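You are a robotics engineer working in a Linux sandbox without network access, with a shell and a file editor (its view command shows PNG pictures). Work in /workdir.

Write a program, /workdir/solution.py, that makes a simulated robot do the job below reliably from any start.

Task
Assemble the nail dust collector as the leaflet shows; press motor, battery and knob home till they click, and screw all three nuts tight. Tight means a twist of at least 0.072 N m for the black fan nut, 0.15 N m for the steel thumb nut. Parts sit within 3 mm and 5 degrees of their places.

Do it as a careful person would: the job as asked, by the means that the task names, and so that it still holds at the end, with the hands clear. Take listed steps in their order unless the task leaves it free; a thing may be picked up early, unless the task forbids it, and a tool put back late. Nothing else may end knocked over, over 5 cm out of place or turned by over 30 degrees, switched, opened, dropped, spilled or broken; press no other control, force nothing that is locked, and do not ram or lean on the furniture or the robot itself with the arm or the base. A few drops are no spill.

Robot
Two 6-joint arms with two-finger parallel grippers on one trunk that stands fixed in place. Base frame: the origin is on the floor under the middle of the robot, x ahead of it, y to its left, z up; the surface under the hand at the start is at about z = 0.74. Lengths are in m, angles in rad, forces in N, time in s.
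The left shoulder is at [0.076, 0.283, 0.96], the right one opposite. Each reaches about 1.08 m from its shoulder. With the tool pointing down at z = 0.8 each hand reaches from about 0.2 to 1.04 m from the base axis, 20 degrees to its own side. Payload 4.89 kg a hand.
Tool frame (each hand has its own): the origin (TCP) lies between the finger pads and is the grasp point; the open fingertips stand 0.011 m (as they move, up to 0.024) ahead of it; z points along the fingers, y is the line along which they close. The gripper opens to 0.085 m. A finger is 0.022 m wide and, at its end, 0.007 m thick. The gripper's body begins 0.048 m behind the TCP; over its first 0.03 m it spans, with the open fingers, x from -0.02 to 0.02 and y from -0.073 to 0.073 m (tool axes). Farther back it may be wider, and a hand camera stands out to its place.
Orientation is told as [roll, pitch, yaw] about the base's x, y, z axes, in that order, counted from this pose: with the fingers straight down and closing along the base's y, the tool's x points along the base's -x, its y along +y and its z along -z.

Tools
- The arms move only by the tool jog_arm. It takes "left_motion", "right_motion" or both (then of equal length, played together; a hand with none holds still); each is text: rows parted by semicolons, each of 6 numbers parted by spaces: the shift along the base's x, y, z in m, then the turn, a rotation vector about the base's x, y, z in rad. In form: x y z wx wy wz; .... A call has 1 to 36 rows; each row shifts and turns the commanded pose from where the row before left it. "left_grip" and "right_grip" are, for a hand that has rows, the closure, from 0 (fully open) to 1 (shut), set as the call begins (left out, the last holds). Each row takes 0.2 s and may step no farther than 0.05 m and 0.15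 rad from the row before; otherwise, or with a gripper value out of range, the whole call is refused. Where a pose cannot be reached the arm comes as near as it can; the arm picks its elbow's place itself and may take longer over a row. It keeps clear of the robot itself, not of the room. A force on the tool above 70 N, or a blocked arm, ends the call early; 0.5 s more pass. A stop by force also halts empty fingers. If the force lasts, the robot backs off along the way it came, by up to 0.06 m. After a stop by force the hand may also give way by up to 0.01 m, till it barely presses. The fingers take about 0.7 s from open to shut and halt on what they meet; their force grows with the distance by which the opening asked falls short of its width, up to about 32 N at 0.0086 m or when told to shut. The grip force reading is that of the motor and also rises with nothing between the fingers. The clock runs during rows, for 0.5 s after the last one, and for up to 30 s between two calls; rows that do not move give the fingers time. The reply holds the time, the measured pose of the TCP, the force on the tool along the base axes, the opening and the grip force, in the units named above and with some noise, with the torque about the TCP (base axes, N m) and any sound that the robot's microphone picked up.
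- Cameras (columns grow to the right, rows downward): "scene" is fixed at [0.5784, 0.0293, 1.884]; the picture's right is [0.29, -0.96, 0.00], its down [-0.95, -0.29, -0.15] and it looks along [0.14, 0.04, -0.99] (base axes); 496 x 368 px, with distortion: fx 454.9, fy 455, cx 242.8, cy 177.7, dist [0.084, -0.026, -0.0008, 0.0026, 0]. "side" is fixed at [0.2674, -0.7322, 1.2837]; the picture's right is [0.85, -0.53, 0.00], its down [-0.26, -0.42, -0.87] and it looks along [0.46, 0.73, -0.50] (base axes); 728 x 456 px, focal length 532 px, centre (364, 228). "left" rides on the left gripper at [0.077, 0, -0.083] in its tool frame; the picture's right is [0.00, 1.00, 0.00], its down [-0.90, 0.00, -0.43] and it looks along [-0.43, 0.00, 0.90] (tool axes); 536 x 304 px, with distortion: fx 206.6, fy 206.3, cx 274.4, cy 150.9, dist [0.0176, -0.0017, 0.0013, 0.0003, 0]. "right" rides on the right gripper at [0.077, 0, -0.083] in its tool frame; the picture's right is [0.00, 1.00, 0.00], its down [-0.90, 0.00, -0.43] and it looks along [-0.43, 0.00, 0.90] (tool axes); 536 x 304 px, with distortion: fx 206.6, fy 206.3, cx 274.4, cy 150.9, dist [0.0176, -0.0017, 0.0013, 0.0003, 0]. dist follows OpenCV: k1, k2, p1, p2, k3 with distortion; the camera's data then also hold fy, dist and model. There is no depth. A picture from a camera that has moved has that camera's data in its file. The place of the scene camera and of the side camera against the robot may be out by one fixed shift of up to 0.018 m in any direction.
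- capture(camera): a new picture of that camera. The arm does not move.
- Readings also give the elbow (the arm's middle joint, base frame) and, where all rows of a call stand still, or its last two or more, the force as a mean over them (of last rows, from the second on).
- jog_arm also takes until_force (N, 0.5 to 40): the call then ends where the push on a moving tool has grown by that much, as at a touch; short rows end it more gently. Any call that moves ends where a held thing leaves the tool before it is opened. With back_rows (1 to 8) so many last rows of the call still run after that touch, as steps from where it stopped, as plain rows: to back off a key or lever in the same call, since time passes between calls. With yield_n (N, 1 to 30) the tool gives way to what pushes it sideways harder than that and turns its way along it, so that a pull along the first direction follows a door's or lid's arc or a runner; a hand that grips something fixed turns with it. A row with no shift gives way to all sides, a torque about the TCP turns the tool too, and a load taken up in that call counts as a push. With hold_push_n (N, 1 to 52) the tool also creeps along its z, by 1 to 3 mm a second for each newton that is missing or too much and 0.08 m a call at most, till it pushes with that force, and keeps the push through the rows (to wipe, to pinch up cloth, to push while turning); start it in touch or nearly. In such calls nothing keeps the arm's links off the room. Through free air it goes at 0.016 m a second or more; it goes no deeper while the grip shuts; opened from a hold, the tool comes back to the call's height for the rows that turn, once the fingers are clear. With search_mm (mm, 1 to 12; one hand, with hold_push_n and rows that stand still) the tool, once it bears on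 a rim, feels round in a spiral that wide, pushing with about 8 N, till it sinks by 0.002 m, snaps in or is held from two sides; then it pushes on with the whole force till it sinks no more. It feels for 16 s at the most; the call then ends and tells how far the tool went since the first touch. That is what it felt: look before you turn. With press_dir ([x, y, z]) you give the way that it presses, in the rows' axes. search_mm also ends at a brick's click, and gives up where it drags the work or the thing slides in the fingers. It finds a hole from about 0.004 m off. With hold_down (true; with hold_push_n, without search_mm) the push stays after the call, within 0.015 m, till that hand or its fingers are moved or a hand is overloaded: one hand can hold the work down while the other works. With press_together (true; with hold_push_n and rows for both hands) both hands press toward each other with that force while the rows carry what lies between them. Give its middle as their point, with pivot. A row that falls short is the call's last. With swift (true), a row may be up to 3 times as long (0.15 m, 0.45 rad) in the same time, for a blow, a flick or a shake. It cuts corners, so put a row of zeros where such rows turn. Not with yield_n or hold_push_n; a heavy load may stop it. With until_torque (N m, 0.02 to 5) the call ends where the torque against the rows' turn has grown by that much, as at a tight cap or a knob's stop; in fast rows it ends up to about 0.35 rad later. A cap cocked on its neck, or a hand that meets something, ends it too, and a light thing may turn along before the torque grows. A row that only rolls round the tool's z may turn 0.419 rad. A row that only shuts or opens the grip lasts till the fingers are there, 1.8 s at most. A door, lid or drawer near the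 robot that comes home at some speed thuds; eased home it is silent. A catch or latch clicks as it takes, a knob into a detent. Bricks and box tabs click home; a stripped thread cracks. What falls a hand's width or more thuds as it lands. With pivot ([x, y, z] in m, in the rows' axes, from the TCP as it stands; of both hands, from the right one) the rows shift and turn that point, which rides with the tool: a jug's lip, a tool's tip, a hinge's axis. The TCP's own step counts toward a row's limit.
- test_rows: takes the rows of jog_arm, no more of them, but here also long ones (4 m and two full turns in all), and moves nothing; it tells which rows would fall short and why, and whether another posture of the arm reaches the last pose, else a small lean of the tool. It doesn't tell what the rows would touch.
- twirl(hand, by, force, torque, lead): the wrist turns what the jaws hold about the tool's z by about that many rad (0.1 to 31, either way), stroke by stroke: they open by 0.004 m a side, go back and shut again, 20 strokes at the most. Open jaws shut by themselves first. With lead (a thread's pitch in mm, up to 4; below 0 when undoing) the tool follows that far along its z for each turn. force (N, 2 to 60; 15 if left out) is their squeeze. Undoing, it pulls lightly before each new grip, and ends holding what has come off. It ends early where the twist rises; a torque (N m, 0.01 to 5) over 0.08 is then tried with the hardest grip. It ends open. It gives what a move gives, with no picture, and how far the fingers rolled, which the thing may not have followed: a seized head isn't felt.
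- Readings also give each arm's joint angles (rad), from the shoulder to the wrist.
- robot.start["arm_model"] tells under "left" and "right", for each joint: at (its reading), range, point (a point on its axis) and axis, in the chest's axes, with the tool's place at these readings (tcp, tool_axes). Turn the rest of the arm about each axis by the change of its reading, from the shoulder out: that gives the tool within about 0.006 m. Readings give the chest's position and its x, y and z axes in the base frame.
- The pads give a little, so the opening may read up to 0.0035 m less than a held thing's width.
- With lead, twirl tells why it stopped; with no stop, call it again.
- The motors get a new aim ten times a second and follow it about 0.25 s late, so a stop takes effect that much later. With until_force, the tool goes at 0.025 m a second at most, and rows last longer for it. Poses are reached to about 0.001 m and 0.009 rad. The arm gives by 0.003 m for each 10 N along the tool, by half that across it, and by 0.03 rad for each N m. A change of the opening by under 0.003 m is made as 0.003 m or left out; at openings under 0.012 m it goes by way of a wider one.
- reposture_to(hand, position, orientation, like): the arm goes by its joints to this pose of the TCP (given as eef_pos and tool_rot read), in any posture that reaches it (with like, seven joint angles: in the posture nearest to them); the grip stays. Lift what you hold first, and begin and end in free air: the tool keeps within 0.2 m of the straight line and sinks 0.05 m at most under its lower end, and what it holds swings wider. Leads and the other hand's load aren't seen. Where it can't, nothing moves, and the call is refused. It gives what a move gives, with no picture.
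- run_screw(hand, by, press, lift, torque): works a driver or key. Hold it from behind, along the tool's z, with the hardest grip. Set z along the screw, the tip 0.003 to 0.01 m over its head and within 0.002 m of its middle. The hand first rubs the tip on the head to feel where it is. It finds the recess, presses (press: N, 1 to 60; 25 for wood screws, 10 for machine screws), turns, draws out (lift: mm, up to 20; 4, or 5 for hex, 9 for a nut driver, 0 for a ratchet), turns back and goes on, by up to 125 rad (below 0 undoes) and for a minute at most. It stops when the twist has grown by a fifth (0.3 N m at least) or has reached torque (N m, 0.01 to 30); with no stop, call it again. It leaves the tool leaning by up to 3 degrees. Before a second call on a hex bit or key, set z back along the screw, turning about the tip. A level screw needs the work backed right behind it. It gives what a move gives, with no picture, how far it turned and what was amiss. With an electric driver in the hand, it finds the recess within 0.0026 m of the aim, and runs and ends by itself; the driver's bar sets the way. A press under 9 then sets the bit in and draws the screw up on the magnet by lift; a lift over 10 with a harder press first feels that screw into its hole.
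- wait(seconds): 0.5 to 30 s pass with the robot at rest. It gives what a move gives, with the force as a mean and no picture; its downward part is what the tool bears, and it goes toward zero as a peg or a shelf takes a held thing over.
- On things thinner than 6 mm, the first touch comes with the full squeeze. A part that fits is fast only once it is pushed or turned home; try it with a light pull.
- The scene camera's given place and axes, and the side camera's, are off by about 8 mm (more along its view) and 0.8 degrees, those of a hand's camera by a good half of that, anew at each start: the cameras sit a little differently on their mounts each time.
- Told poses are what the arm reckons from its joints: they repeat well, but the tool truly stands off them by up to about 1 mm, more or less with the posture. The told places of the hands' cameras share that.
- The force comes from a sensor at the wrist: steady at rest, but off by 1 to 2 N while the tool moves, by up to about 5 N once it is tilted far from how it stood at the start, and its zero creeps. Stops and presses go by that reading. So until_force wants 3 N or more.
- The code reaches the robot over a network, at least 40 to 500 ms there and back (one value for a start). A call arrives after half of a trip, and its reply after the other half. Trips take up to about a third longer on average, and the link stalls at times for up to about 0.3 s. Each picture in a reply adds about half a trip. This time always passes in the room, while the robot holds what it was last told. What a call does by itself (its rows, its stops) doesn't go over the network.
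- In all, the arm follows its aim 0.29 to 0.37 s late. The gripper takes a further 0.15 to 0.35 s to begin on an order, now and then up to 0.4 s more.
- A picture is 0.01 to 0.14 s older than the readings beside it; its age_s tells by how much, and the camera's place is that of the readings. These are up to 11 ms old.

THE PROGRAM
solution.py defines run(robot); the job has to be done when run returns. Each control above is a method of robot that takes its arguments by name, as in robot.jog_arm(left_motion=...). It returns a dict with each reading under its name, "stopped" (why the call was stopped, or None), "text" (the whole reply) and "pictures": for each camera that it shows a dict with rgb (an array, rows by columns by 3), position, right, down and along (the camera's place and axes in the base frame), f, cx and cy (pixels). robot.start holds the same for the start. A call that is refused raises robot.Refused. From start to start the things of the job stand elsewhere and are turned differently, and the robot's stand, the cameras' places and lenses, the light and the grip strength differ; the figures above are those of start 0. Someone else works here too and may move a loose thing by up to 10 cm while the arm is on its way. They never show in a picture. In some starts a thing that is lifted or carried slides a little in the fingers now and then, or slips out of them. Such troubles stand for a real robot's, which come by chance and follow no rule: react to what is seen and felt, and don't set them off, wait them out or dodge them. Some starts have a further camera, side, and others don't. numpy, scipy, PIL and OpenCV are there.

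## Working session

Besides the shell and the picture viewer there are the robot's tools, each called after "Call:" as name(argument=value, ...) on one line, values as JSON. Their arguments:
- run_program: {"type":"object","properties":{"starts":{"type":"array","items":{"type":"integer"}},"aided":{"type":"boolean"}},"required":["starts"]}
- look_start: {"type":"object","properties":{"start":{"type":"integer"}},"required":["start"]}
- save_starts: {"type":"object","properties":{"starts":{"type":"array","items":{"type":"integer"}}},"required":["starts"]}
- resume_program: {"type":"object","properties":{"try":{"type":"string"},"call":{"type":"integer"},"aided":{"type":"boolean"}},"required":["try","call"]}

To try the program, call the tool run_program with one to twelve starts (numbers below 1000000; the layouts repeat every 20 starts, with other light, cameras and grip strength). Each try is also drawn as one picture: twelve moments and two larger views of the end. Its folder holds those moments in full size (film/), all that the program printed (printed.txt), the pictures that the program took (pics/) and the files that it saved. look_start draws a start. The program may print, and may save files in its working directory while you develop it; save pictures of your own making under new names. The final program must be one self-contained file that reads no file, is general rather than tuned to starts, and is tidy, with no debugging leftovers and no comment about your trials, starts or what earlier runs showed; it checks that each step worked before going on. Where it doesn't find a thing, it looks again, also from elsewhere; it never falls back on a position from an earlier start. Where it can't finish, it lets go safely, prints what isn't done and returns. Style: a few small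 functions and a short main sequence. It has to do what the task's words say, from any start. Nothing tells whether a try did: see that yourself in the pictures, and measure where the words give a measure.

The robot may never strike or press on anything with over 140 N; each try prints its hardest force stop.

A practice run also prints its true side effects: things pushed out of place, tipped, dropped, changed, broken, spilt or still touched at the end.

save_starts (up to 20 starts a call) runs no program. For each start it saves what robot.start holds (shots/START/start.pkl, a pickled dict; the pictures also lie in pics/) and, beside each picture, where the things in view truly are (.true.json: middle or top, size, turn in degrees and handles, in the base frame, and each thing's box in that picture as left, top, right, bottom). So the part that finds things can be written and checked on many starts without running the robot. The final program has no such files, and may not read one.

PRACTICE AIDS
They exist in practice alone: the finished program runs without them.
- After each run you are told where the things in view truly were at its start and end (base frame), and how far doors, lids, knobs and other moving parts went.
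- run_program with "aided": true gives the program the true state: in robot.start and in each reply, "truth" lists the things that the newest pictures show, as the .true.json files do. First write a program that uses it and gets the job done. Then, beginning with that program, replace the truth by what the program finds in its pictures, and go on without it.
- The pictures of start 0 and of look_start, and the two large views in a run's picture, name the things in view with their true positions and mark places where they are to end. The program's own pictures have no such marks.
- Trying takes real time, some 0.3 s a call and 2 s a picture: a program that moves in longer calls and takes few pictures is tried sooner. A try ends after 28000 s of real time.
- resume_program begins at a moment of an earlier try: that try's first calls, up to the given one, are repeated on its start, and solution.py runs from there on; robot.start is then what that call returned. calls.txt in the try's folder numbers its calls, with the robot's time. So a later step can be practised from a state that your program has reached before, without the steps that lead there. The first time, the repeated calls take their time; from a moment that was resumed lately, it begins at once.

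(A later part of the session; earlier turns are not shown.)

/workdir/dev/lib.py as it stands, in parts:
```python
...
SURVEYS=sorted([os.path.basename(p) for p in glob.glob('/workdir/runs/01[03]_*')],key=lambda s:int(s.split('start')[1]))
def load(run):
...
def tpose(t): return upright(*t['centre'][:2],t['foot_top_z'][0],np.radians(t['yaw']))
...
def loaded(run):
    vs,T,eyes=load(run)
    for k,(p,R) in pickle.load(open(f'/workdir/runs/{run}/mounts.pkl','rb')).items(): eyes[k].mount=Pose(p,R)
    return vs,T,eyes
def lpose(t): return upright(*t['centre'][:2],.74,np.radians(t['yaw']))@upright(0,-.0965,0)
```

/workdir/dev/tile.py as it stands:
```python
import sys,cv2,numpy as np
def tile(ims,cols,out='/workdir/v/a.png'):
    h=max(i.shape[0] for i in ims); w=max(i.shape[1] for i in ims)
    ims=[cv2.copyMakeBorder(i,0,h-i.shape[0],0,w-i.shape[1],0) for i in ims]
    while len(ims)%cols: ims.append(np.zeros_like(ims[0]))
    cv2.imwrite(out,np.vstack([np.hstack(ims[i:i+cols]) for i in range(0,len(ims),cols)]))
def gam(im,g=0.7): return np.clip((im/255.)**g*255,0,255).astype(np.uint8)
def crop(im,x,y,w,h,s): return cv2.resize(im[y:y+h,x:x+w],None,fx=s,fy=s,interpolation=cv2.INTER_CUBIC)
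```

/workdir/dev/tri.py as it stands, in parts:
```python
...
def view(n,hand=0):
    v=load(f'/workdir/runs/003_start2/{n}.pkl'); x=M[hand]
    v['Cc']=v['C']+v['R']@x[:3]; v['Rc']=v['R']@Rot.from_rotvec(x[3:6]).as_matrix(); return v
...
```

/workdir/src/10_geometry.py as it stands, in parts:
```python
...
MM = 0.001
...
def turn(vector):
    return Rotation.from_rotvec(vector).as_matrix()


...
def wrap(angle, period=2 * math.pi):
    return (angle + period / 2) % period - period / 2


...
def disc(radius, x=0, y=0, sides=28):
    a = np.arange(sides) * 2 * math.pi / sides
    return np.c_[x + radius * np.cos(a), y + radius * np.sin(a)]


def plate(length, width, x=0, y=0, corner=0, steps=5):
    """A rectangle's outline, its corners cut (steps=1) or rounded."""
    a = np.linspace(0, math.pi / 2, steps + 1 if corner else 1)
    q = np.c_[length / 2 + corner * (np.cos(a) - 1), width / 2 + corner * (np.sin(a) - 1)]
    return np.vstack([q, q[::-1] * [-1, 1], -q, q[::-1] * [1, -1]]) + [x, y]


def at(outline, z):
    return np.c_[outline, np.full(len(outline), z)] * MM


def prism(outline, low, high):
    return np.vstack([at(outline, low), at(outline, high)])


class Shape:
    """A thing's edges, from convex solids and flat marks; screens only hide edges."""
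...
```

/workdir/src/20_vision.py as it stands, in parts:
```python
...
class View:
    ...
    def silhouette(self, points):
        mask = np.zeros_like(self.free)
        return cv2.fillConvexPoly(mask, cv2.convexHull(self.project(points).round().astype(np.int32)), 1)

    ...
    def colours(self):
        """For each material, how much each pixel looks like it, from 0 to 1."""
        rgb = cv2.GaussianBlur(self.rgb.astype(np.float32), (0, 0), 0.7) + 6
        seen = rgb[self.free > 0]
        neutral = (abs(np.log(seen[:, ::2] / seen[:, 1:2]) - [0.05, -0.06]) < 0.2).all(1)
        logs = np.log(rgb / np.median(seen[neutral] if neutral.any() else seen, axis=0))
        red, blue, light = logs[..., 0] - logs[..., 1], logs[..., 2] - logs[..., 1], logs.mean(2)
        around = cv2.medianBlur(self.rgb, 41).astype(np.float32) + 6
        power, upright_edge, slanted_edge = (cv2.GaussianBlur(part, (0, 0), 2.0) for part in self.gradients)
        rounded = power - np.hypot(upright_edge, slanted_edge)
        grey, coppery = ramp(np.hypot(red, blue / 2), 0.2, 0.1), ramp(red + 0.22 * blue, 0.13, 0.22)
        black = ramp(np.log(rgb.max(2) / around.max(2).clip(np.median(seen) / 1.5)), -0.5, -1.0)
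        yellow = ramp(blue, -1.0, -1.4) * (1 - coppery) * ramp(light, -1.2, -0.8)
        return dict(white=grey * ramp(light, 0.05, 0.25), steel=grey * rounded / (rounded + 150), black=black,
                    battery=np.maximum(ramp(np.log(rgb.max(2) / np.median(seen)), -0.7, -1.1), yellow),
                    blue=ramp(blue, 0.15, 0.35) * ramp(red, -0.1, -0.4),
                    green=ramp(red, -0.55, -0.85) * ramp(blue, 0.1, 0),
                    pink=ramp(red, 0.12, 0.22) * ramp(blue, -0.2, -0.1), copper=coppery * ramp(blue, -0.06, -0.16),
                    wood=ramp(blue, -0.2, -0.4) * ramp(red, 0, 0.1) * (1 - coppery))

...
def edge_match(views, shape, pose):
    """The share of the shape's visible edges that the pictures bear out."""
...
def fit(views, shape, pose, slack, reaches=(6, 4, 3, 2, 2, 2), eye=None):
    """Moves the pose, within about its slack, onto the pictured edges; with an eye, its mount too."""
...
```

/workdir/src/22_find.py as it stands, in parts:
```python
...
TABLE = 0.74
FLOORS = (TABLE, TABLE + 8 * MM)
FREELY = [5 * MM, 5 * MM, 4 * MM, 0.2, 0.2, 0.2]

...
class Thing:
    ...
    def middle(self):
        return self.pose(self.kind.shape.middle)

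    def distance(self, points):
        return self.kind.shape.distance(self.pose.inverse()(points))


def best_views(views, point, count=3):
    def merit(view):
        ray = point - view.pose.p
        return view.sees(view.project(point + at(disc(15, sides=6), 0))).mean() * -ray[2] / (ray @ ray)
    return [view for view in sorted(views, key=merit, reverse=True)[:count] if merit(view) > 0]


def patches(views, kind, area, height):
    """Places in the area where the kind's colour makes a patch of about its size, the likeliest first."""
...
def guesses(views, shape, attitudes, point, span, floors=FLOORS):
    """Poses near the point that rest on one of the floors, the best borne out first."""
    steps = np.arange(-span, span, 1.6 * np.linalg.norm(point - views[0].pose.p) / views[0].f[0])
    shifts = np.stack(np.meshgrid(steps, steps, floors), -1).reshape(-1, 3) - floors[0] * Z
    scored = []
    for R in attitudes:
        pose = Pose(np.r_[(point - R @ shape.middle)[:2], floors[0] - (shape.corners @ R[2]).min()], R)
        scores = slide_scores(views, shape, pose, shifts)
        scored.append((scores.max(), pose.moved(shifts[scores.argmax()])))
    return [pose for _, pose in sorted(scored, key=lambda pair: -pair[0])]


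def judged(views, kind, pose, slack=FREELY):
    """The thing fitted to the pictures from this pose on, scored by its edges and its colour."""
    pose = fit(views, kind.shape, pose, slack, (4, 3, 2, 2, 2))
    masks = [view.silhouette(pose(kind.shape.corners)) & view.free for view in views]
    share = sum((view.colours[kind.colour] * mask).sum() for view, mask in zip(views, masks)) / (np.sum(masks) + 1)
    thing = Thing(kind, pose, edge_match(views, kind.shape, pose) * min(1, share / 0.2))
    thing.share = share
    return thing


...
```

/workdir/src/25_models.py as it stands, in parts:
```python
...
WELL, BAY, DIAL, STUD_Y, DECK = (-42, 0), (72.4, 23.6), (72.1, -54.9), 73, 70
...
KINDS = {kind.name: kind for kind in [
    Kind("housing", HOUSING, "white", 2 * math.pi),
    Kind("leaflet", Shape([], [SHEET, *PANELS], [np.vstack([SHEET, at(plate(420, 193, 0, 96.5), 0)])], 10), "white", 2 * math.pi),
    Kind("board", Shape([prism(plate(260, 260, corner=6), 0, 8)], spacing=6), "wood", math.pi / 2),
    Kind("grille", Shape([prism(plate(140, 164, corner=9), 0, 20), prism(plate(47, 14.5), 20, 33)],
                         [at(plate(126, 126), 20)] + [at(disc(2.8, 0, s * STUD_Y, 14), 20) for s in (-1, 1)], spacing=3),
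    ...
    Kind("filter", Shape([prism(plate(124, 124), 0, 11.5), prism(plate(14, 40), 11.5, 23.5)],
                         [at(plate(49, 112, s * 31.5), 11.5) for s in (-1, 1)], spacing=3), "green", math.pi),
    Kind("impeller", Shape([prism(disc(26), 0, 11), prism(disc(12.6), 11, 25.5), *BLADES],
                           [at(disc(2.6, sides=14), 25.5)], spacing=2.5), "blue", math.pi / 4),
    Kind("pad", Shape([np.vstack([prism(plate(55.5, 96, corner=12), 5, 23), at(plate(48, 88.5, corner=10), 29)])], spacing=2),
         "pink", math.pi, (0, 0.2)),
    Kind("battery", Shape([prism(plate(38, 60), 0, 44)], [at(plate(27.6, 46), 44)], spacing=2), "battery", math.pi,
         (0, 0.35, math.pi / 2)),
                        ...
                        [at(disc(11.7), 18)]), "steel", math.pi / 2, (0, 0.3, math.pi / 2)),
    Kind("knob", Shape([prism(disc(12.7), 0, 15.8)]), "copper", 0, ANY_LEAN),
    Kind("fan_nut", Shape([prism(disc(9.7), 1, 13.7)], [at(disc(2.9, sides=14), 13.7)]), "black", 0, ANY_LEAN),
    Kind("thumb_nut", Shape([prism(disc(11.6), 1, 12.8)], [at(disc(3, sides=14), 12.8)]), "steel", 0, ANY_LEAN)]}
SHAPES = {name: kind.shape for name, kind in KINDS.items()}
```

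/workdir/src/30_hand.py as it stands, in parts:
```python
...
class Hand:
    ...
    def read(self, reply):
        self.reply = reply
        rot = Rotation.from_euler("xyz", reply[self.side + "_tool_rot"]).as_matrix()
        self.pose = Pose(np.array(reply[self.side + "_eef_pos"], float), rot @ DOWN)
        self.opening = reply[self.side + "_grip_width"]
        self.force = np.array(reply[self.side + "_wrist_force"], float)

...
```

View /workdir/start0/pics/000_side.png

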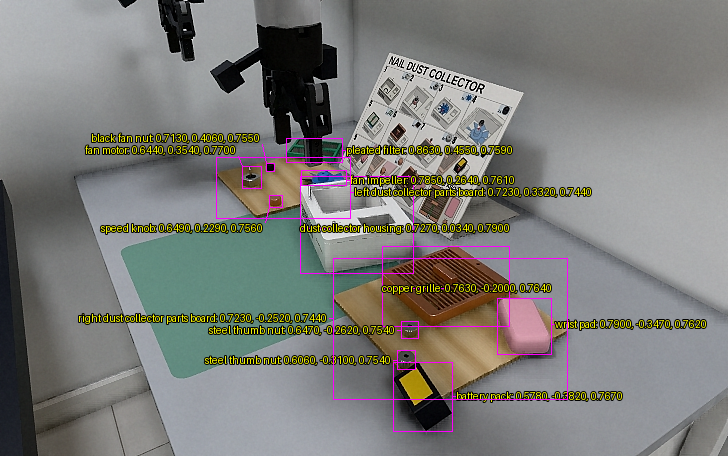

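```bash
cd /workdir; cat > dev/t.py <<'E'
from lib import *
import json
np.set_printoptions(precision=3)
for run in SURVEYS:
    vs,T,eyes=load(run); H=tpose(T['housing'][0])
    seats={'well':WELL,'s-':(-42,-73),'s+':(-42,73),'bay':BAY,'dial':DIAL}
    d=lambda p,s:np.hypot(p[0]-.06,p[1]-s*.42)
    far=max((d(t['centre'],np.sign(t['centre'][1]-H.p[1])),k) for k,l in T.items() if k not in('housing','leaflet','board') for t in l)
    print(run[-2:],H.p[:2],'%.0f'%np.degrees(H.yaw),' '.join('%s L%.2f R%.2f'%(k,d(H(np.r_[v,0]*MM),1),d(H(np.r_[v,0]*MM),-1)) for k,v in seats.items()),'far %.3f %s'%far)
E
./py dev/t.py; grep -h -i "short\|reach" runs/013_start37/calls.txt | head -5; head -c 1500 runs/013_start37/calls.txt; python3 - <<'E'
import pickle
for s in (0,2,17):
    d=pickle.load(open(f'/workdir/shots/{s}/start.pkl','rb'))
    print(s,d['arm_model']['right']['point'][0],d['chest position'],d['chest axes'])
E
```

```text
20 [0.727 0.034] -105 well L0.76 R0.84 s- L0.69 R0.80 s+ L0.83 R0.89 bay L0.81 R0.77 dial L0.74 R0.72 far 0.804 filter
21 [0.771 0.029] -104 well L0.80 R0.87 s- L0.73 R0.82 s+ L0.87 R0.92 bay L0.86 R0.81 dial L0.78 R0.75 far 0.852 filter
22 [ 0.606 -0.029] -92 well L0.68 R0.70 s- L0.62 R0.64 s+ L0.74 R0.76 bay L0.77 R0.65 dial L0.71 R0.58 far 0.658 impeller
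23 [0.66  0.077] -84 well L0.67 R0.80 s- L0.61 R0.75 s+ L0.73 R0.86 bay L0.75 R0.76 dial L0.69 R0.69 far 0.707 grille
24 [ 0.599 -0.005] -89 well L0.66 R0.71 s- L0.60 R0.65 s+ L0.72 R0.76 bay L0.75 R0.66 dial L0.70 R0.59 far 0.704 filter
25 [0.672 0.056] -91 well L0.69 R0.80 s- L0.63 R0.75 s+ L0.76 R0.86 bay L0.77 R0.75 dial L0.71 R0.69 far 0.714 filter
26 [ 0.648 -0.026] -92 well L0.71 R0.73 s- L0.65 R0.68 s+ L0.78 R0.79 bay L0.80 R0.69 dial L0.74 R0.62 far 0.700 pad
27 [0.631 0.   ] -81 well L0.68 R0.73 s- L0.63 R0.67 s+ L0.73 R0.79 bay L0.78 R0.70 dial L0.73 R0.63 far 0.688 filter
28 [ 0.625 -0.013] -87 well L0.69 R0.72 s- L0.63 R0.66 s+ L0.74 R0.78 bay L0.78 R0.68 dial L0.72 R0.61 far 0.648 impeller
29 [ 0.707 -0.027] -87 well L0.76 R0.78 s- L0.70 R0.72 s+ L0.82 R0.84 bay L0.85 R0.75 dial L0.79 R0.68 far 0.767 filter
30 [ 0.629 -0.018] -93 well L0.70 R0.72 s- L0.63 R0.67 s+ L0.76 R0.78 bay L0.78 R0.67 dial L0.72 R0.61 far 0.690 pad
31 [ 0.6  -0.03] -88 well L0.68 R0.69 s- L0.62 R0.63 s+ L0.73 R0.75 bay L0.77 R0.65 dial L0.72 R0.58 far 0.673 impeller
32 [0.67  0.033] -84 well L0.70 R0.78 s- L0.64 R0.72 s+ L0.76 R0.84 bay L0.79 R0.75 dial L0.73 R0.68 far 0.741 filter
33 [ 0.67  -0.021] -95 well L0.73 R0.76 s- L0.67 R0.70 s+ L0.80 R0.81 bay L0.81 R0.71 dial L0.75 R0.64 far 0.719 filter
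34 [0.653 0.054] -89 well L0.68 R0.79 s- L0.61 R0.73 s+ L0.74 R0.84 bay L0.76 R0.74 dial L0.70 R0.67 far 0.746 filter
35 [0.671 0.006] -78 well L0.71 R0.76 s- L0.66 R0.70 s+ L0.76 R0.83 bay L0.81 R0.74 dial L0.76 R0.67 far 0.772 knob
36 [ 0.634 -0.026] -95 well L0.71 R0.72 s- L0.64 R0.67 s+ L0.77 R0.78 bay L0.79 R0.67 dial L0.73 R0.61 far 0.694 filter
37 [0.861 0.029] -81 well L0.87 R0.93 s- L0.81 R0.87 s+ L0.93 R1.00 bay L0.95 R0.92 dial L0.89 R0.84 far 0.881 grille
38 [ 0.636 -0.016] -102 well L0.71 R0.73 s- L0.64 R0.69 s+ L0.77 R0.78 bay L0.78 R0.67 dial L0.71 R0.61 far 0.661 pad
39 [ 0.669 -0.013] -91 well L0.72 R0.76 s- L0.66 R0.70 s+ L0.79 R0.82 bay L0.81 R0.71 dial L0.75 R0.65 far 0.706 filter
1 2.0 s jog_arm
2 4.4 s jog_arm
3 5.9 s jog_arm
4 6.1 s capture
5 8.3 s jog_arm
6 8.5 s capture
7 10.9 s jog_arm
8 11.1 s capture
9 13.7 s jog_arm
10 13.9 s capture
11 16.3 s jog_arm
12 16.5 s capture
13 18.7 s jog_arm
14 18.9 s capture
15 22.5 s jog_arm
16 22.7 s capture
17 24.3 s jog_arm
18 24.5 s capture
19 27.9 s jog_arm
20 28.1 s capture
21 31.5 s jog_arm
22 31.7 s capture
23 35.3 s jog_arm
24 35.5 s capture
25 37.2 s jog_arm
26 37.5 s capture
27 38.6 s jog_arm
28 41.7 s jog_arm
29 41.9 s capture
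30 45.8 s jog_arm
31 46.0 s capture
32 48.4 s jog_arm
33 48.6 s capture
34 51.5 s jog_arm
35 51.8 s capture
36 55.7 s jog_arm
37 56.0 s capture
38 58.3 s jog_arm
39 58.5 s capture
40 61.6 s jog_arm
41 61.9 s capture
42 65.6 s jog_arm
43 65.9 s capture
44 68.6 s jog_arm
45 68.9 s capture
46 71.6 s jog_arm
47 72.0 s capture
48 76.0 s jog_arm
49 76.2 s capture
50 79.5 s jog_arm
51 79.7 s capture
52 82.7 s jog_arm
53 82.9 s capture
54 85.9 s jog_arm
55 86.1 s capture
56 88.5 s jog_arm
57 88.7 s capture
58 92.1 s jog_arm
59 94.7 s jog_arm
60 96.1 s jog_arm
61 96.3 s capture
62 98.5 s jog_arm
63 98.7 s capture
64 101.1 s jog_arm
65 101.3 s capture
66 103.9 s jog_arm
67 104.1 s capture
68 106.5 s jog_arm
69 106.7 s capture
70 108.9 s jog_arm
71 109.1 s capture
72 112.8 s jog_arm
73 113.0 s capture
74 114.2 s jog_arm
75 114.4 s capture
76 117.8 s jog_arm
77 118.0 s capture
78 121.4 s jog_arm
79 121.6 s capture
80 124.4 s jog_arm
81 124.6 s capture
82 125.8 s jog_arm
83 126.0 s capture
80 [0.06, -0.42, 0.0] [-0.0001, 0.0002, 0.9599] [[1.0, 0.0, 0.0], [0.0, 1.0, 0.0], [0.0, 0.0, 1.0]]
2 [0.06, -0.42, 0.0] [0.0001, 0.0003, 0.9599] [[1.0, 0.0, 0.0], [0.0, 1.0, 0.0], [0.0, 0.0, 1.0]]
17 [0.06, -0.42, 0.0] [0.0001, -0.0002, 0.9599] [[1.0, 0.0, 0.0], [0.0, 1.0, 0.0], [0.0, 0.0, 1.0]]
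```

```bash
cd /workdir; python3 - <<'E'
p='src/22_find.py'; s=open(p).read()
i=s.index('def judged(')
s=s[:i]+'''def judged(views, kind, pose, slack):
    """The thing fitted to the pictures from this pose on, scored by its edges and its colour."""
    pose = fit(views, kind.shape, pose, slack, (4, 3, 2, 2, 2))
    masks = [view.silhouette(pose(kind.shape.corners)) & view.free for view in views]
    share = sum((view.colours[kind.colour] * mask).sum() for view, mask in zip(views, masks)) / (np.sum(masks) + 1)
    bonus = 1.08 if slack is RESTING else 1
    return Thing(kind, pose, edge_match(views, kind.shape, pose) * min(1, share / 0.2) * bonus)


def candidates(views, kind, point, span, floors=FLOORS):
    poses = guesses(views, kind.shape, kind.attitudes, point, span, floors)
    level = [pose for pose in poses if pose.tilt < 0.01]
    return [judged(views, kind, pose, RESTING) for pose in level[:2]] + [
        judged(views, kind, pose, FREELY) for pose in level[:1] + poses[:4]]


def recognise(views, kind, area, others, tries=6):
    """The best match for the kind in the area, apart from the other things."""
    places = patches(views, kind, area, TABLE + 5 * MM + kind.shape.middle[2])
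    for other in others:
        places = places[other.distance(places) > 4 * MM]
    found = []
    for point in places[:tries]:
        found += candidates(best_views(views, point), kind, point, 6 * MM + 0.4 * kind.shape.radius)
    return found
'''
s=s.replace("FREELY = [","RESTING = [5 * MM, 5 * MM, 0.2 * MM, 0.001, 0.001, 0.2]\nFREELY = [")
open(p,'w').write(s)
E
cat > /tmp/c.py <<'E'
from lib import *
import time
cv2.setNumThreads(1)
from collections import defaultdict
res=defaultdict(list); tm=defaultdict(float)
for run in SURVEYS[int(sys.argv[1])::2]:
    vs,T,eyes=loaded(run); H=tpose(T['housing'][0])
    taken=[Thing(KINDS['housing'],H),Thing(KINDS['leaflet'],lpose(T['leaflet'][0]))]
    for tag in sorted({v.tag for v in vs}-{'high','cal'}):
        name=tag[:-1]; k=KINDS[name]
        if name in('housing','leaflet','board'): continue
        near=[v for v in vs if v.tag==tag][:3]; c=near[2].pose(Z*.23)
        t=min(T[name],key=lambda t:np.linalg.norm(c-t['centre']))
        t0=time.time(); f=recognise(near,k,np.array(t['centre'][:2])+[[-.04,-.04],[.04,.04]] if k.shape.radius<.03 else np.array(t['centre'][:2])+[[-.1,-.1],[.1,.1]],taken,2); tm[name]+=time.time()-t0
        f=[th for th in f if np.linalg.norm(th.middle-t['centre'])<.03]
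        if not f: res[name].append(run[-2:]+' MISSING'); continue
        th=max(f,key=lambda x:x.score); d=(th.middle-t['centre'])*1e3
        res[name].append('%s: %.2f d%.1f,%.1f t%.0f/%d'%(run[-2:],th.score,np.hypot(*d[:2]),d[2],np.degrees(th.pose.tilt),t['tilt'])+(' y%.1f'%np.degrees(wrap(th.pose.yaw-np.radians(t['yaw']),k.period)) if k.period else ''))
for k,l in res.items(): print(k,'%.1fs'%(tm[k]/10),' | '.join(l))
E
export OMP_NUM_THREADS=1 OPENBLAS_NUM_THREADS=1; (./py /tmp/c.py 0 > /tmp/o0 2>&1 & ./py /tmp/c.py 1 > /tmp/o1 2>&1; wait); cat /tmp/o0 /tmp/o1 | sort -s -k1,1
```

```text
battery 1.9s 20: 0.66 d0.4,-0.9 t25/26 y0.3 | 22: 0.64 d0.3,-0.0 t0/0 y-0.7 | 24: 0.69 d1.0,-0.0 t0/0 y0.1 | 26: 0.65 d0.4,-1.5 t14/14 y0.4 | 28: 0.54 d1.2,-1.5 t6/10 y-0.1 | 30: 0.62 d1.4,-0.7 t3/0 y-0.1 | 32: 0.62 d0.5,-0.8 t16/14 y-0.4 | 34: 0.72 d0.4,-0.1 t0/0 y0.1 | 36: 0.63 d0.2,-0.1 t0/0 y0.4 | 38: 0.63 d0.8,-0.0 t14/13 y-0.0
battery 2.4s 21: 0.67 d1.0,-1.6 t20/20 y0.2 | 23: 0.61 d0.5,-0.9 t5/9 y-0.0 | 25: 0.61 d1.6,-0.7 t89/90 y0.1 | 27: 0.67 d1.5,-0.9 t3/0 y0.2 | 29: 0.62 d1.2,-1.9 t8/9 y-0.9 | 31: 0.49 d1.0,-1.0 t3/0 y-0.4 | 33: 0.61 d0.3,-0.1 t0/0 y-0.4 | 35: 0.64 d1.5,-1.3 t5/7 y0.1 | 37: 0.68 d0.2,-0.0 t0/0 y-0.5 | 39: 0.60 d1.4,-1.6 t3/0 y-0.4
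fan_nut 0.3s 20: 0.75 d0.4,-0.6 t0/0 | 22: 0.64 d1.1,-0.6 t0/0 | 24: 0.71 d0.3,-0.7 t0/0 | 26: 0.71 d0.6,-0.5 t0/0 | 28: 0.47 d0.6,1.9 t7/0 | 30: 0.70 d0.7,-0.6 t0/0 | 32: 0.68 d0.4,-0.6 t0/0 | 34: 0.77 d0.5,-0.6 t0/0 | 36: 0.61 d0.7,-0.6 t0/0 | 38: 0.72 d0.8,-0.6 t0/0
fan_nut 0.3s 21: 0.73 d0.5,-0.6 t0/0 | 23: 0.68 d0.0,-0.7 t0/0 | 25: 0.72 d0.3,-0.6 t0/0 | 27: 0.68 d0.8,-0.6 t0/0 | 29: 0.53 d0.9,-1.3 t100/35 | 31: 0.69 d0.2,-0.6 t0/0 | 33: 0.67 d0.6,-0.6 t0/0 | 35: 0.70 d0.9,-0.5 t89/90 | 37: 0.62 d0.2,1.4 t6/0 | 39: 0.70 d0.9,-0.6 t0/0
filter 1.0s 20: 0.76 d0.5,-0.1 t5/5 y-0.5 | 22: 0.77 d1.2,-0.6 t0/0 y-0.5 | 24: 0.69 d0.6,-0.2 t5/5 y-0.4 | 26: 0.88 d0.4,-0.1 t0/0 y0.4 | 28: 0.59 d0.6,-0.7 t0/0 y-0.7 | 30: 0.83 d0.5,-0.0 t0/0 y-0.1 | 32: 0.81 d0.3,-0.1 t0/0 y-0.6 | 34: 0.76 d0.3,-0.6 t6/6 y0.5 | 36: 0.38 d2.7,-6.0 t2/6 y89.9 | 38: 0.85 d0.6,-0.4 t0/0 y-0.3
filter 1.0s 21: 0.69 d0.9,-0.2 t5/5 y-0.6 | 23: 0.77 d0.3,-0.8 t0/0 y-0.3 | 25: 0.84 d0.5,-0.5 t0/0 y-0.0 | 27: 0.71 d0.3,-0.2 t5/6 y-0.3 | 29: 0.70 d0.1,-0.8 t6/6 y-0.4 | 31: 0.78 d0.5,-0.4 t0/0 y-0.3 | 33: 0.84 d0.3,-0.3 t0/0 y0.3 | 35: 0.81 d0.9,-0.9 t0/0 y0.1 | 37: 0.73 d0.7,-0.1 t0/0 y-0.1 | 39: 0.43 d2.8,-5.4 t2/6 y0.6
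grille 1.5s 20: 0.63 d0.3,-0.2 t0/0 y-0.0 | 22: 0.68 d0.8,0.1 t0/0 y-0.1 | 24: 0.66 d0.6,0.3 t0/0 y0.1 | 26: 0.66 d0.3,-0.3 t0/0 y-0.0 | 28: 0.52 d0.6,-0.4 t0/0 y-0.4 | 30: 0.67 d0.3,-0.4 t0/0 y0.0 | 32 MISSING | 34: 0.68 d0.5,-0.0 t0/0 y-0.0 | 36: 0.40 d20.5,-0.4 t1/0 y-0.2 | 38: 0.64 d0.3,-0.2 t0/0 y-0.0
grille 1.5s 21 MISSING | 23: 0.68 d0.7,-0.1 t0/0 y-0.2 | 25: 0.47 d24.6,0.2 t0/0 y-0.0 | 27: 0.42 d18.5,-0.0 t0/0 y-0.1 | 29: 0.64 d0.7,-0.0 t0/0 y0.2 | 31: 0.53 d0.6,-0.9 t1/0 y-0.3 | 33: 0.65 d0.3,-0.1 t0/0 y-0.2 | 35: 0.42 d20.1,-1.4 t2/0 y-0.2 | 37: 0.72 d0.3,0.9 t0/0 y-0.3 | 39: 0.64 d0.5,-0.8 t0/0 y-0.1
impeller 0.4s 20: 0.69 d0.4,-0.4 t0/0 y0.7 | 22: 0.67 d0.9,-0.4 t0/0 y0.5 | 24: 0.68 d0.6,-0.4 t0/0 y0.4 | 26: 0.71 d0.6,-0.1 t0/0 y0.3 | 28: 0.54 d0.9,-0.4 t0/0 y0.6 | 30: 0.70 d0.7,-0.3 t0/0 y0.2 | 32: 0.71 d0.5,-0.4 t0/0 y0.4 | 34: 0.72 d0.2,-0.5 t0/0 y0.6 | 36: 0.66 d1.2,-0.3 t0/0 y0.4 | 38: 0.70 d0.8,-0.3 t0/0 y0.6
impeller 0.5s 21: 0.68 d0.4,-0.4 t0/0 y0.5 | 23: 0.66 d0.3,-0.9 t0/0 y0.5 | 25: 0.67 d0.4,-0.6 t0/0 y0.6 | 27: 0.71 d0.9,-0.3 t0/0 y0.8 | 29: 0.67 d0.2,-0.4 t0/0 y0.6 | 31: 0.67 d1.0,-0.4 t0/0 y0.4 | 33: 0.70 d0.4,-0.1 t0/0 y0.2 | 35: 0.72 d1.1,-0.8 t0/0 y-0.1 | 37: 0.65 d0.5,-0.2 t0/0 y0.9 | 39: 0.71 d1.6,-0.3 t0/0 y0.2
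knob 0.3s 20: 0.67 d0.3,-1.3 t2/0 | 22: 0.58 d1.4,-1.0 t3/0 | 24: 0.56 d0.7,-0.2 t0/0 | 26: 0.72 d0.6,-0.1 t0/0 | 28: 0.46 d1.5,-1.5 t1/0 | 30: 0.62 d0.6,-0.2 t0/0 | 32: 0.56 d0.2,-1.1 t3/0 | 34: 0.63 d0.4,-1.0 t3/0 | 36: 0.55 d0.8,-0.8 t4/0 | 38: 0.61 d0.3,-1.0 t4/0
knob 0.3s 21: 0.59 d0.6,-0.2 t0/0 | 23: 0.59 d0.2,-1.1 t31/36 | 25: 0.60 d0.1,-1.2 t3/0 | 27: 0.64 d1.2,-0.1 t0/0 | 29: 0.59 d0.6,-1.5 t3/0 | 31: 0.62 d0.4,-0.8 t3/0 | 33: 0.66 d0.4,-0.2 t0/0 | 35: 0.67 d1.1,-1.3 t2/0 | 37: 0.63 d0.5,-0.2 t0/0 | 39: 0.53 d0.7,-0.1 t0/0
motor 0.5s 20: 0.63 d0.2,-0.3 t0/0 y0.6 | 22: 0.67 d1.1,-0.4 t0/0 y-1.2 | 24: 0.70 d0.6,-0.4 t0/0 y0.3 | 26: 0.68 d0.6,-0.4 t0/0 y0.5 | 28: 0.46 d1.2,-0.5 t0/0 y-0.4 | 30: 0.65 d0.5,-0.3 t0/0 y0.8 | 32: 0.71 d0.2,-0.5 t0/0 y0.8 | 34: 0.73 d0.6,-0.3 t0/0 y0.7 | 36: 0.63 d0.8,-0.5 t0/0 y-0.8 | 38: 0.69 d0.5,-0.4 t0/0 y-0.4
motor 0.5s 21: 0.62 d0.3,-0.5 t0/0 y-2.5 | 23: 0.66 d0.3,-0.6 t0/0 y0.6 | 25: 0.65 d0.3,-0.4 t0/0 y0.7 | 27: 0.60 d0.7,0.0 t16/16 y-0.6 | 29: 0.64 d0.2,-0.5 t0/0 y-1.2 | 31: 0.67 d0.4,-0.4 t0/0 y0.3 | 33: 0.67 d0.5,-0.3 t0/0 y-1.9 | 35: 0.72 d1.0,-0.6 t0/0 y-0.2 | 37: 0.60 d0.4,-0.3 t0/0 y-0.2 | 39: 0.69 d1.2,-0.4 t0/0 y-1.3
pad 1.9s 20: 0.40 d0.2,-0.8 t2/0 y-0.2 | 22: 0.43 d0.6,0.4 t2/0 y0.7 | 24: 0.43 d1.3,1.4 t2/0 y0.9 | 26: 0.50 d0.6,0.2 t11/9 y-0.4 | 28: 0.39 d0.9,0.8 t1/0 y0.4 | 30: 0.46 d1.2,-0.3 t7/10 y-1.2 | 32: 0.50 d0.8,-0.6 t10/13 y-0.1 | 34: 0.47 d0.3,1.2 t2/0 y0.3 | 36: 0.46 d0.1,0.2 t3/0 y0.5 | 38: 0.48 d0.7,0.1 t4/0 y-0.1
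pad 2.0s 21: 0.52 d0.3,0.5 t3/0 y0.2 | 23: 0.51 d0.6,0.4 t2/0 y-0.4 | 25: 0.53 d0.8,0.4 t11/10 y-0.2 | 27: 0.45 d1.3,-1.2 t9/8 y0.4 | 29: 0.52 d0.5,-0.5 t12/10 y-0.3 | 31: 0.35 d0.8,0.6 t1/0 y0.6 | 33: 0.46 d0.7,-0.1 t10/12 y-0.6 | 35: 0.44 d2.2,1.0 t0/9 y-0.2 | 37: 0.51 d0.5,1.0 t3/0 y-0.3 | 39: 0.48 d1.0,-0.4 t8/10 y-0.3
thumb_nut 0.6s 20: 0.57 d0.5,-0.1 t0/0 | 20: 0.53 d0.5,-0.1 t0/0 | 22: 0.51 d0.8,-0.3 t5/0 | 22: 0.55 d0.7,0.2 t5/0 | 24: 0.60 d1.3,1.3 t4/0 | 24: 0.53 d1.4,0.7 t5/0 | 26: 0.58 d0.6,-1.1 t0/0 | 26: 0.60 d0.8,-1.1 t0/0 | 28: 0.47 d0.5,-0.6 t6/0 | 28: 0.43 d0.3,-0.1 t6/0 | 30: 0.55 d0.7,-1.1 t0/0 | 30: 0.63 d0.5,-0.1 t0/0 | 32: 0.61 d1.1,0.0 t3/0 | 32: 0.66 d0.8,0.0 t35/32 | 34: 0.54 d0.5,-1.1 t0/0 | 34: 0.56 d0.5,-0.5 t5/0 | 36: 0.64 d0.2,-0.0 t0/0 | 36: 0.51 d0.8,-1.1 t0/0 | 38: 0.60 d0.6,-1.1 t0/0 | 38: 0.54 d0.6,-1.1 t0/0
thumb_nut 0.5s 21: 0.58 d0.3,-0.0 t0/0 | 21: 0.52 d0.8,-1.1 t0/0 | 23: 0.61 d0.9,-0.0 t0/0 | 23: 0.54 d0.5,0.1 t4/0 | 25: 0.58 d1.1,-1.1 t0/0 | 25: 0.67 d0.8,-0.3 t30/26 | 27: 0.62 d0.7,-0.1 t0/0 | 27: 0.67 d1.1,0.0 t30/26 | 29: 0.60 d0.7,-0.1 t0/0 | 29: 0.66 d0.3,0.7 t31/27 | 31: 0.49 d1.4,-0.1 t0/0 | 31: 0.41 d0.5,-1.0 t39/42 | 33: 0.53 d0.5,-1.1 t0/0 | 33: 0.54 d0.6,-0.0 t0/0 | 35: 0.51 d0.8,-0.5 t36/33 | 35: 0.58 d1.3,-0.0 t0/0 | 37: 0.63 d0.9,-0.1 t0/0 | 37: 0.58 d0.2,0.2 t4/0 | 39: 0.52 d0.3,-0.8 t35/33 | 39: 0.58 d0.9,-1.1 t0/0
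```

```bash
cd /workdir; cat > /tmp/d.py <<'E'
from lib import *
cv2.setNumThreads(1)
data={}
for run in SURVEYS:
    vs,T,eyes=loaded(run)
    for tag in {v.tag for v in vs}-{'high','cal'}:
        name=tag[:-1]
        if name not in sys.argv[1:]: continue
        near=[v for v in vs if v.tag==tag][:3]; c=near[2].pose(Z*.23)
        t=min(T[name],key=lambda t:np.linalg.norm(c-t['centre']))
        if t['tilt']==0:
            P=tpose(t); P.p[2]=min(FLOORS,key=lambda f:abs(f-P.p[2])); data.setdefault(name,[]).append([near,P])
M={
'knob':([12.7,12.7,0,15.8],lambda r0,r1,a,b:Shape([np.vstack([at(disc(r0),a),at(disc(r1),b)])])),
'thumb_nut':([11.6,11.6,1,12.8,3],lambda r0,r1,a,b,h:Shape([np.vstack([at(disc(r0),a),at(disc(r1),b)])],[at(disc(h,sides=14),b)])),
'fan_nut':([9.7,9.7,1,13.7,2.9],lambda r0,r1,a,b,h:Shape([np.vstack([at(disc(r0),a),at(disc(r1),b)])],[at(disc(h,sides=14),b)])),
'battery':([38,60,0,44,27.6,46,44],lambda w,l,a,b,lw,ll,lz:Shape([prism(plate(w,l),a,b)],[at(plate(lw,ll),lz)],spacing=2)),
'pad':([55.5,96,12,5,23,48,88.5,10,29,48,88.5,1],lambda w,l,c,a,b,tw,tl,tc,tz,bw,bl,bz:Shape([np.vstack([prism(plate(w,l,corner=c),a,b),at(plate(tw,tl,corner=tc),tz),at(plate(bw,bl,corner=tc),bz)])],spacing=2)),
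}
for name in sys.argv[1:]:
    x,mk=M[name]; x=np.array(x,float); D=data[name]
    def score(x): S=mk(*x); return np.mean([edge_match(v,S,P) for v,P in D])
    for step in (1,.5,.5,.25,.25):
        S=mk(*x)
        for d in D: d[1]=fit(d[0],S,d[1],[.005,.005,1e-5,1e-4,1e-4,.2],(3,2,2))
        best=score(x)
        for i in range(len(x)):
            for sg in (1,-1):
                while True:
                    y=x.copy(); y[i]+=sg*step; s=score(y)
                    if s>best+1e-4: x,best=y,s
                    else: break
        fr=[fit(v,mk(*x),P,FREELY) for v,P in D]
        print(name,len(D),x.tolist(),'%.3f'%best,'free tilt %.1f dz %.1f'%(np.degrees(np.mean([f.tilt for f in fr])),np.mean([f.p[2]-P.p[2] for f,(v,P) in zip(fr,D)])*1e3),flush=True)
E
export OMP_NUM_THREADS=1 OPENBLAS_NUM_THREADS=1; (./py /tmp/d.py knob thumb_nut fan_nut > /tmp/o0 2>&1 & ./py /tmp/d.py battery pad > /tmp/o1 2>&1; wait); cat /tmp/o0 /tmp/o1
cat > dev/t.py <<'E'
from lib import *
ims=[]
for run in ('010_start21','013_start32','013_start36','010_start25'):
    vs,T,eyes=loaded(run)
    for v in [v for v in vs if v.tag=='grille0'][1:3]:
        c=v.colours
        ims+= [cv2.resize(v.rgb[:,:,::-1],None,fx=.7,fy=.7),cv2.resize((np.dstack([c['white'],c['wood'],c['copper']])*255).astype(np.uint8),None,fx=.7,fy=.7)]
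tile(ims,4)
E
./py dev/t.py
```

```text
knob 19 [12.7, 12.7, 0.0, 14.8] 0.561 free tilt 2.5 dz -0.0
knob 19 [12.7, 12.7, -0.5, 14.8] 0.578 free tilt 2.4 dz 0.1
knob 19 [12.7, 12.7, -0.5, 14.8] 0.582 free tilt 2.3 dz 0.1
knob 19 [12.7, 12.7, -0.5, 14.8] 0.582 free tilt 2.3 dz 0.1
knob 19 [12.7, 12.7, -0.5, 14.8] 0.582 free tilt 2.4 dz 0.1
thumb_nut 33 [11.6, 11.6, 1.0, 12.8, 3.0] 0.504 free tilt 4.2 dz -0.4
thumb_nut 33 [11.6, 11.1, 0.5, 13.3, 2.5] 0.522 free tilt 2.8 dz -0.3
thumb_nut 33 [11.6, 11.1, 0.5, 13.3, 2.5] 0.548 free tilt 2.8 dz -0.3
thumb_nut 33 [11.6, 11.1, 0.25, 13.05, 2.75] 0.555 free tilt 2.8 dz -0.1
thumb_nut 33 [11.6, 11.1, 0.25, 13.05, 2.75] 0.556 free tilt 2.7 dz -0.1
fan_nut 18 [9.7, 9.7, 1.0, 12.7, 2.9] 0.659 free tilt 3.5 dz -0.0
fan_nut 18 [9.7, 9.7, 1.5, 12.7, 2.9] 0.665 free tilt 3.4 dz -0.3
fan_nut 18 [9.7, 9.7, 1.5, 12.7, 3.4] 0.669 free tilt 3.1 dz -0.3
fan_nut 18 [9.7, 9.7, 1.5, 12.7, 3.15] 0.673 free tilt 3.1 dz -0.3
fan_nut 18 [9.7, 9.7, 1.25, 12.95, 3.15] 0.672 free tilt 3.2 dz -0.2
battery 10 [37.0, 59.0, 1.0, 43.0, 26.6, 45.0, 44.0] 0.666 free tilt 0.4 dz 0.1
battery 10 [37.5, 59.5, 1.5, 42.5, 27.1, 45.0, 44.5] 0.766 free tilt 0.4 dz 0.0
battery 10 [38.0, 59.5, 2.0, 42.5, 27.1, 45.0, 44.5] 0.774 free tilt 0.3 dz -0.1
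battery 10 [38.0, 59.75, 2.0, 42.5, 26.85, 45.0, 44.5] 0.777 free tilt 0.4 dz -0.1
battery 10 [37.75, 59.75, 1.75, 42.5, 26.85, 45.0, 44.5] 0.778 free tilt 0.4 dz -0.0
pad 11 [54.5, 96.0, 12.0, 1.0, 20.0, 47.0, 87.5, 9.0, 28.0, 48.0, 88.5, 1.0] 0.427 free tilt 0.9 dz -0.3
pad 11 [55.0, 95.5, 11.5, 1.0, 19.0, 47.0, 87.0, 8.5, 28.0, 48.0, 88.5, 1.0] 0.512 free tilt 0.8 dz -0.2
pad 11 [55.0, 95.5, 11.5, 0.5, 18.0, 47.0, 86.5, 8.0, 28.0, 48.0, 88.5, 1.0] 0.522 free tilt 0.7 dz -0.1
pad 11 [55.25, 95.5, 11.75, 0.75, 18.0, 46.75, 86.5, 7.75, 28.0, 48.0, 88.5, 1.0] 0.524 free tilt 0.5 dz -0.1
pad 11 [55.5, 95.5, 11.75, 0.75, 18.0, 46.75, 86.5, 7.75, 28.0, 48.0, 88.5, 1.0] 0.526 free tilt 0.5 dz -0.1
```

View /workdir/v/a.png

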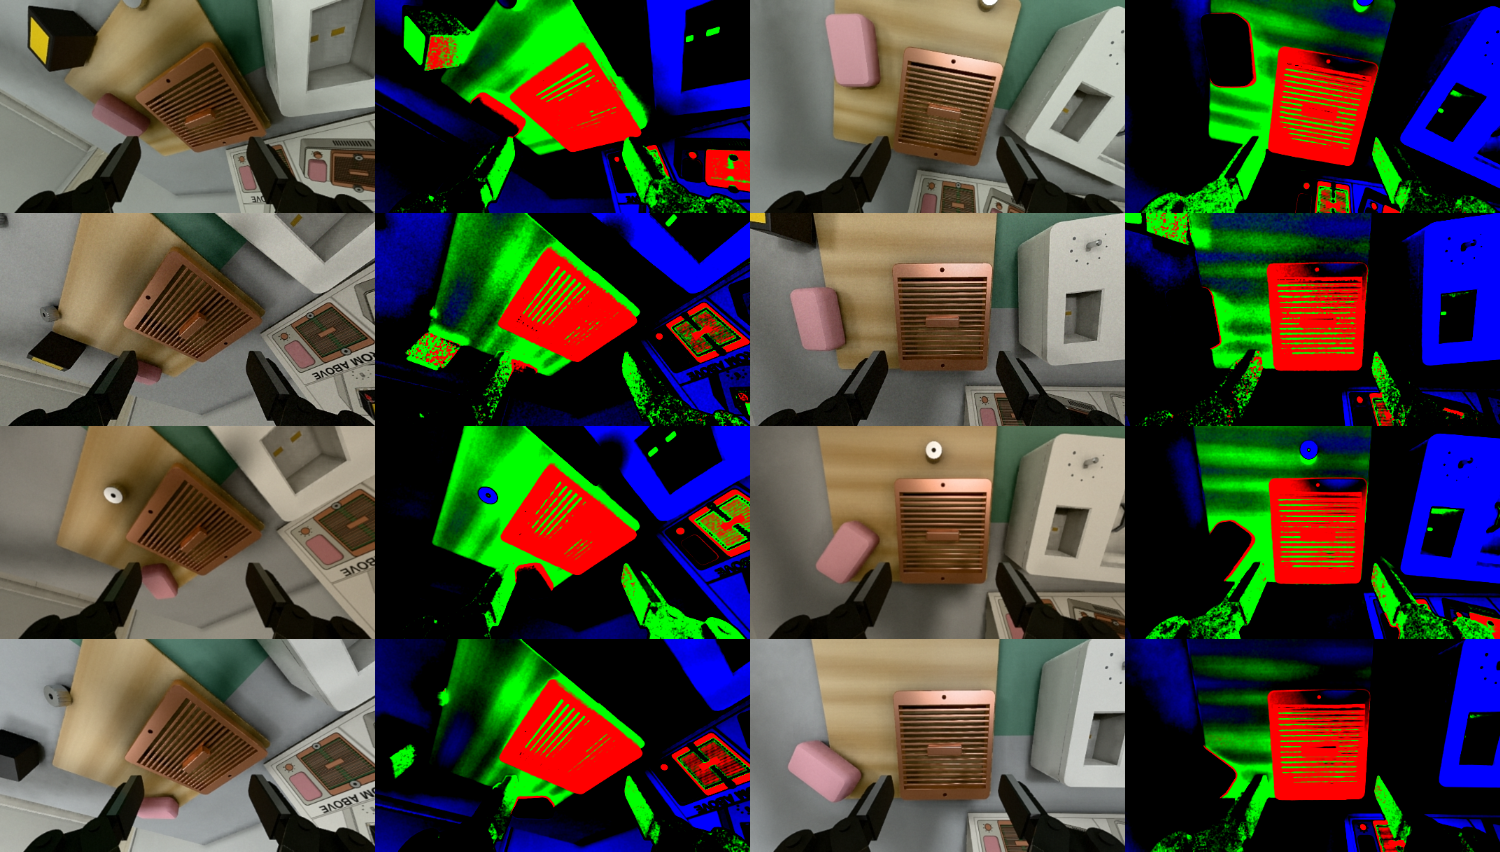

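```bash
cd /workdir; python3 - <<'E'
p='src/20_vision.py'; s=open(p).read()
s=s.replace("""        neutral = (abs(np.log(seen[:, ::2] / seen[:, 1:2]) - [0.05, -0.06]) < 0.2).all(1)
        logs = np.log(rgb / np.median(seen[neutral] if neutral.any() else seen, axis=0))
""","""        tint = np.log(seen[:, ::2] / seen[:, 1:2])
        blueness = np.where((abs(tint - [0.05, -0.06]) < 0.2).all(1), tint[:, 1], -1)
        logs = np.log(rgb / np.median(seen[blueness >= np.median(blueness[blueness > -1])], axis=0))
""")
open(p,'w').write(s)
p='src/22_find.py'; s=open(p).read()
s=s.replace("floors[0] - (shape.corners @ R[2]).min()]","floors[0] - (shape.corners @ R[2]).min(initial=0)]")
s=s.replace("(4, 3, 2, 2, 2))","(6, 4, 3, 2, 2, 2) if kind.shape.radius > 0.05 else (4, 3, 2, 2, 2))")
open(p,'w').write(s)
p='src/25_models.py'; s=open(p).read()
s=s.replace("prism(plate(55.5, 96, corner=12), 5, 23), at(plate(48, 88.5, corner=10), 29)","prism(plate(55.5, 95.5, corner=11.7), 0.8, 18), at(plate(46.8, 86.5, corner=7.7), 28)")
s=s.replace("Shape([prism(plate(38, 60), 0, 44)], [at(plate(27.6, 46), 44)], spacing=2)","Shape([prism(plate(37.8, 59.8), 1.8, 42.5)], [at(plate(26.9, 45), 44.5)], spacing=2)")
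s=s.replace("prism(disc(12.7), 0, 15.8)","prism(disc(12.7), 0, 15)")
s=s.replace("Shape([prism(disc(9.7), 1, 13.7)], [at(disc(2.9, sides=14), 13.7)])","Shape([prism(disc(9.7), 1.2, 13)], [at(disc(3.1, sides=14), 13)])")
s=s.replace("Shape([prism(disc(11.6), 1, 12.8)], [at(disc(3, sides=14), 12.8)])","Shape([np.vstack([at(disc(11.6), 0.3), at(disc(11.1), 13)])], [at(disc(2.8, sides=14), 13)])")
s=s.replace('''spacing=3), "green", math.pi),''','''spacing=3), "green", math.pi, (0, 0.1)),''')
open(p,'w').write(s)
E
cat > /tmp/e.py <<'E'
from lib import *
import time
cv2.setNumThreads(1)
def rank(f,tp,per):
    ds=[np.linalg.norm(th.pose.p[:2]-tp.p[:2])+abs(wrap(th.pose.yaw-tp.yaw,per))*.1 for th in f]
    good=[(th.score,d) for th,d in zip(f,ds) if d<.015]; bad=max([th.score for th,d in zip(f,ds) if d>=.015],default=0)
    return ('%.2f d%.0f'%(max(good)[0],max(good)[1]*1e3) if good else 'MISSING')+'/%.2f'%bad
for run in SURVEYS[int(sys.argv[1])::2]:
    vs,T,eyes=load(run); H=tpose(T['housing'][0]); out=[]
    for side in ('left','right'):
        t0=time.time()
        high=[v for v in vs if v.tag=='high' and v.side==side][3:]
        f=recognise(high,KINDS['housing'],[[.35,-.3],[1.05,.3]],[],3); out.append('H%s %s %.0fs'%(side[0],rank(f,H,2*np.pi),time.time()-t0))
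    vs,T,eyes=loaded(run); high=[v for v in vs if v.tag=='high']
    for t in T['board']:
        t0=time.time(); s=np.sign(t['centre'][1]); area=np.sort(H.p[:2]+[[-.36,0],[.3,.65*s]],0)
        f=recognise(high,KINDS['board'],area,[],1); out.append('B %s %.0fs'%(rank(f,tpose(t),np.pi/2),time.time()-t0))
    t0=time.time(); k=KINDS['leaflet']; pt=np.r_[H.p[:2]+[.25,0],.87]; near=best_views(high,pt,4)
    g=guesses(near,k.shape,[turn(Z*(y-np.pi/2)) for y in np.arange(-.3,.31,.02)],pt,.16,FLOORS[:1])
    f=[judged(near,k,p,RESTING) for p in g[:3]]; out.append('L %s %.0fs'%(rank(f,lpose(T['leaflet'][0]),2*np.pi),time.time()-t0))
    print(run[-2:],' | '.join(out),flush=True)
E
export OMP_NUM_THREADS=1 OPENBLAS_NUM_THREADS=1; (./py /tmp/e.py 0 > /tmp/o0 2>&1 & ./py /tmp/e.py 1 > /tmp/o1 2>&1; wait); cat /tmp/o0 /tmp/o1 | sort -s -k1,1
```

```text
                                                                ~~~~~^^^
    g=guesses(near,k.shape,[turn(Z*(y-np.pi/2)) for y in np.arange(-.3,.31,.02)],pt,.16,FLOORS[:1])
    steps = np.arange(-span, span, 1.6 * np.linalg.norm(point - views[0].pose.p) / views[0].f[0])
  File "/tmp/e.py", line 19, in <module>
  File "/workdir/src/22_find.py", line 87, in guesses
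20 Hl 0.77 d8/0.28 3s | Hr 0.76 d3/0.40 3s | B 0.64 d1/0.00 1s | B 0.57 d1/0.00 1s | L 0.48 d1/0.00 2s
21 Hl 0.75 d8/0.34 2s | Hr 0.74 d8/0.35 3s | B 0.59 d1/0.00 1s | B MISSING/0.40 1s | L 0.47 d3/0.00 1s
22 Hl 0.87 d7/0.26 3s | Hr 0.73 d7/0.32 4s | B 0.65 d1/0.00 1s | B 0.60 d1/0.00 1s | L 0.50 d1/0.00 3s
23 Hl 0.53 d8/0.24 4s | Hr 0.74 d6/0.31 4s | B 0.60 d1/0.00 1s | B MISSING/0.36 1s | L 0.51 d2/0.00 2s
24 Hl MISSING/0.30 3s | Hr 0.79 d1/0.34 4s | B 0.65 d1/0.00 2s | B 0.60 d1/0.00 1s | L 0.56 d1/0.00 3s
25 Hl 0.67 d4/0.31 4s | Hr 0.76 d2/0.34 5s | B 0.66 d1/0.00 2s | B 0.61 d0/0.00 1s | L 0.50 d1/0.00 2s
26 Hl 0.78 d9/0.30 4s | Hr 0.70 d6/0.38 3s | B 0.68 d1/0.00 1s | B 0.70 d1/0.00 1s | L 0.51 d1/0.00 3s
27 Hl 0.74 d9/0.32 4s | Hr 0.54 d6/0.29 4s | B 0.65 d2/0.00 1s | B 0.57 d2/0.00 1s | L 0.50 d2/0.00 3s
28 Hl 0.65 d6/0.27 4s | Hr 0.64 d10/0.25 6s | B 0.47 d3/0.00 1s | B 0.48 d1/0.00 1s | L 0.37 d2/0.00 3s
29 Hl 0.78 d2/0.36 2s | Hr 0.77 d4/0.41 4s | B 0.54 d2/0.00 2s | B 0.64 d0/0.00 1s | L 0.46 d3/0.00 2s
30 Hl 0.71 d1/0.31 4s | Hr 0.71 d2/0.30 5s | B 0.62 d2/0.00 1s | B 0.57 d1/0.00 1s | L 0.53 d1/0.00 3s
31 Hl 0.83 d5/0.24 3s | Hr 0.68 d3/0.25 4s | B 0.59 d2/0.00 2s | B 0.49 d2/0.00 1s | L 0.43 d2/0.00 3s
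32 Hl 0.68 d5/0.35 4s | Hr 0.73 d3/0.41 4s | B 0.59 d1/0.00 1s | B 0.62 d1/0.00 1s | L 0.55 d2/0.00 1s
33 Hl 0.75 d6/0.39 3s | Hr 0.74 d7/0.28 4s | B 0.71 d1/0.00 1s | B 0.58 d1/0.00 1s | L 0.47 d3/0.00 2s
34 Hl 0.69 d6/0.34 3s | Hr 0.71 d2/0.36 3s | B 0.72 d1/0.00 1s | B 0.61 d1/0.00 1s | L 0.53 d1/0.00 2s
35 Hl 0.63 d8/0.41 4s | Hr 0.75 d9/0.36 4s | B 0.62 d2/0.00 1s | B 0.56 d2/0.00 1s | L 0.50 d2/0.00 1s
36 Hl 0.65 d5/0.26 4s | Hr 0.74 d4/0.33 5s | B 0.57 d1/0.00 1s | B 0.55 d0/0.00 1s | L 0.48 d1/0.00 3s
38 Hl 0.81 d3/0.31 3s | Hr 0.69 d3/0.31 5s | B 0.60 d1/0.00 1s | B 0.40 d8/0.00 1s | L 0.51 d1/0.00 3s
IndexError: list index out of range
Traceback (most recent call last):
```

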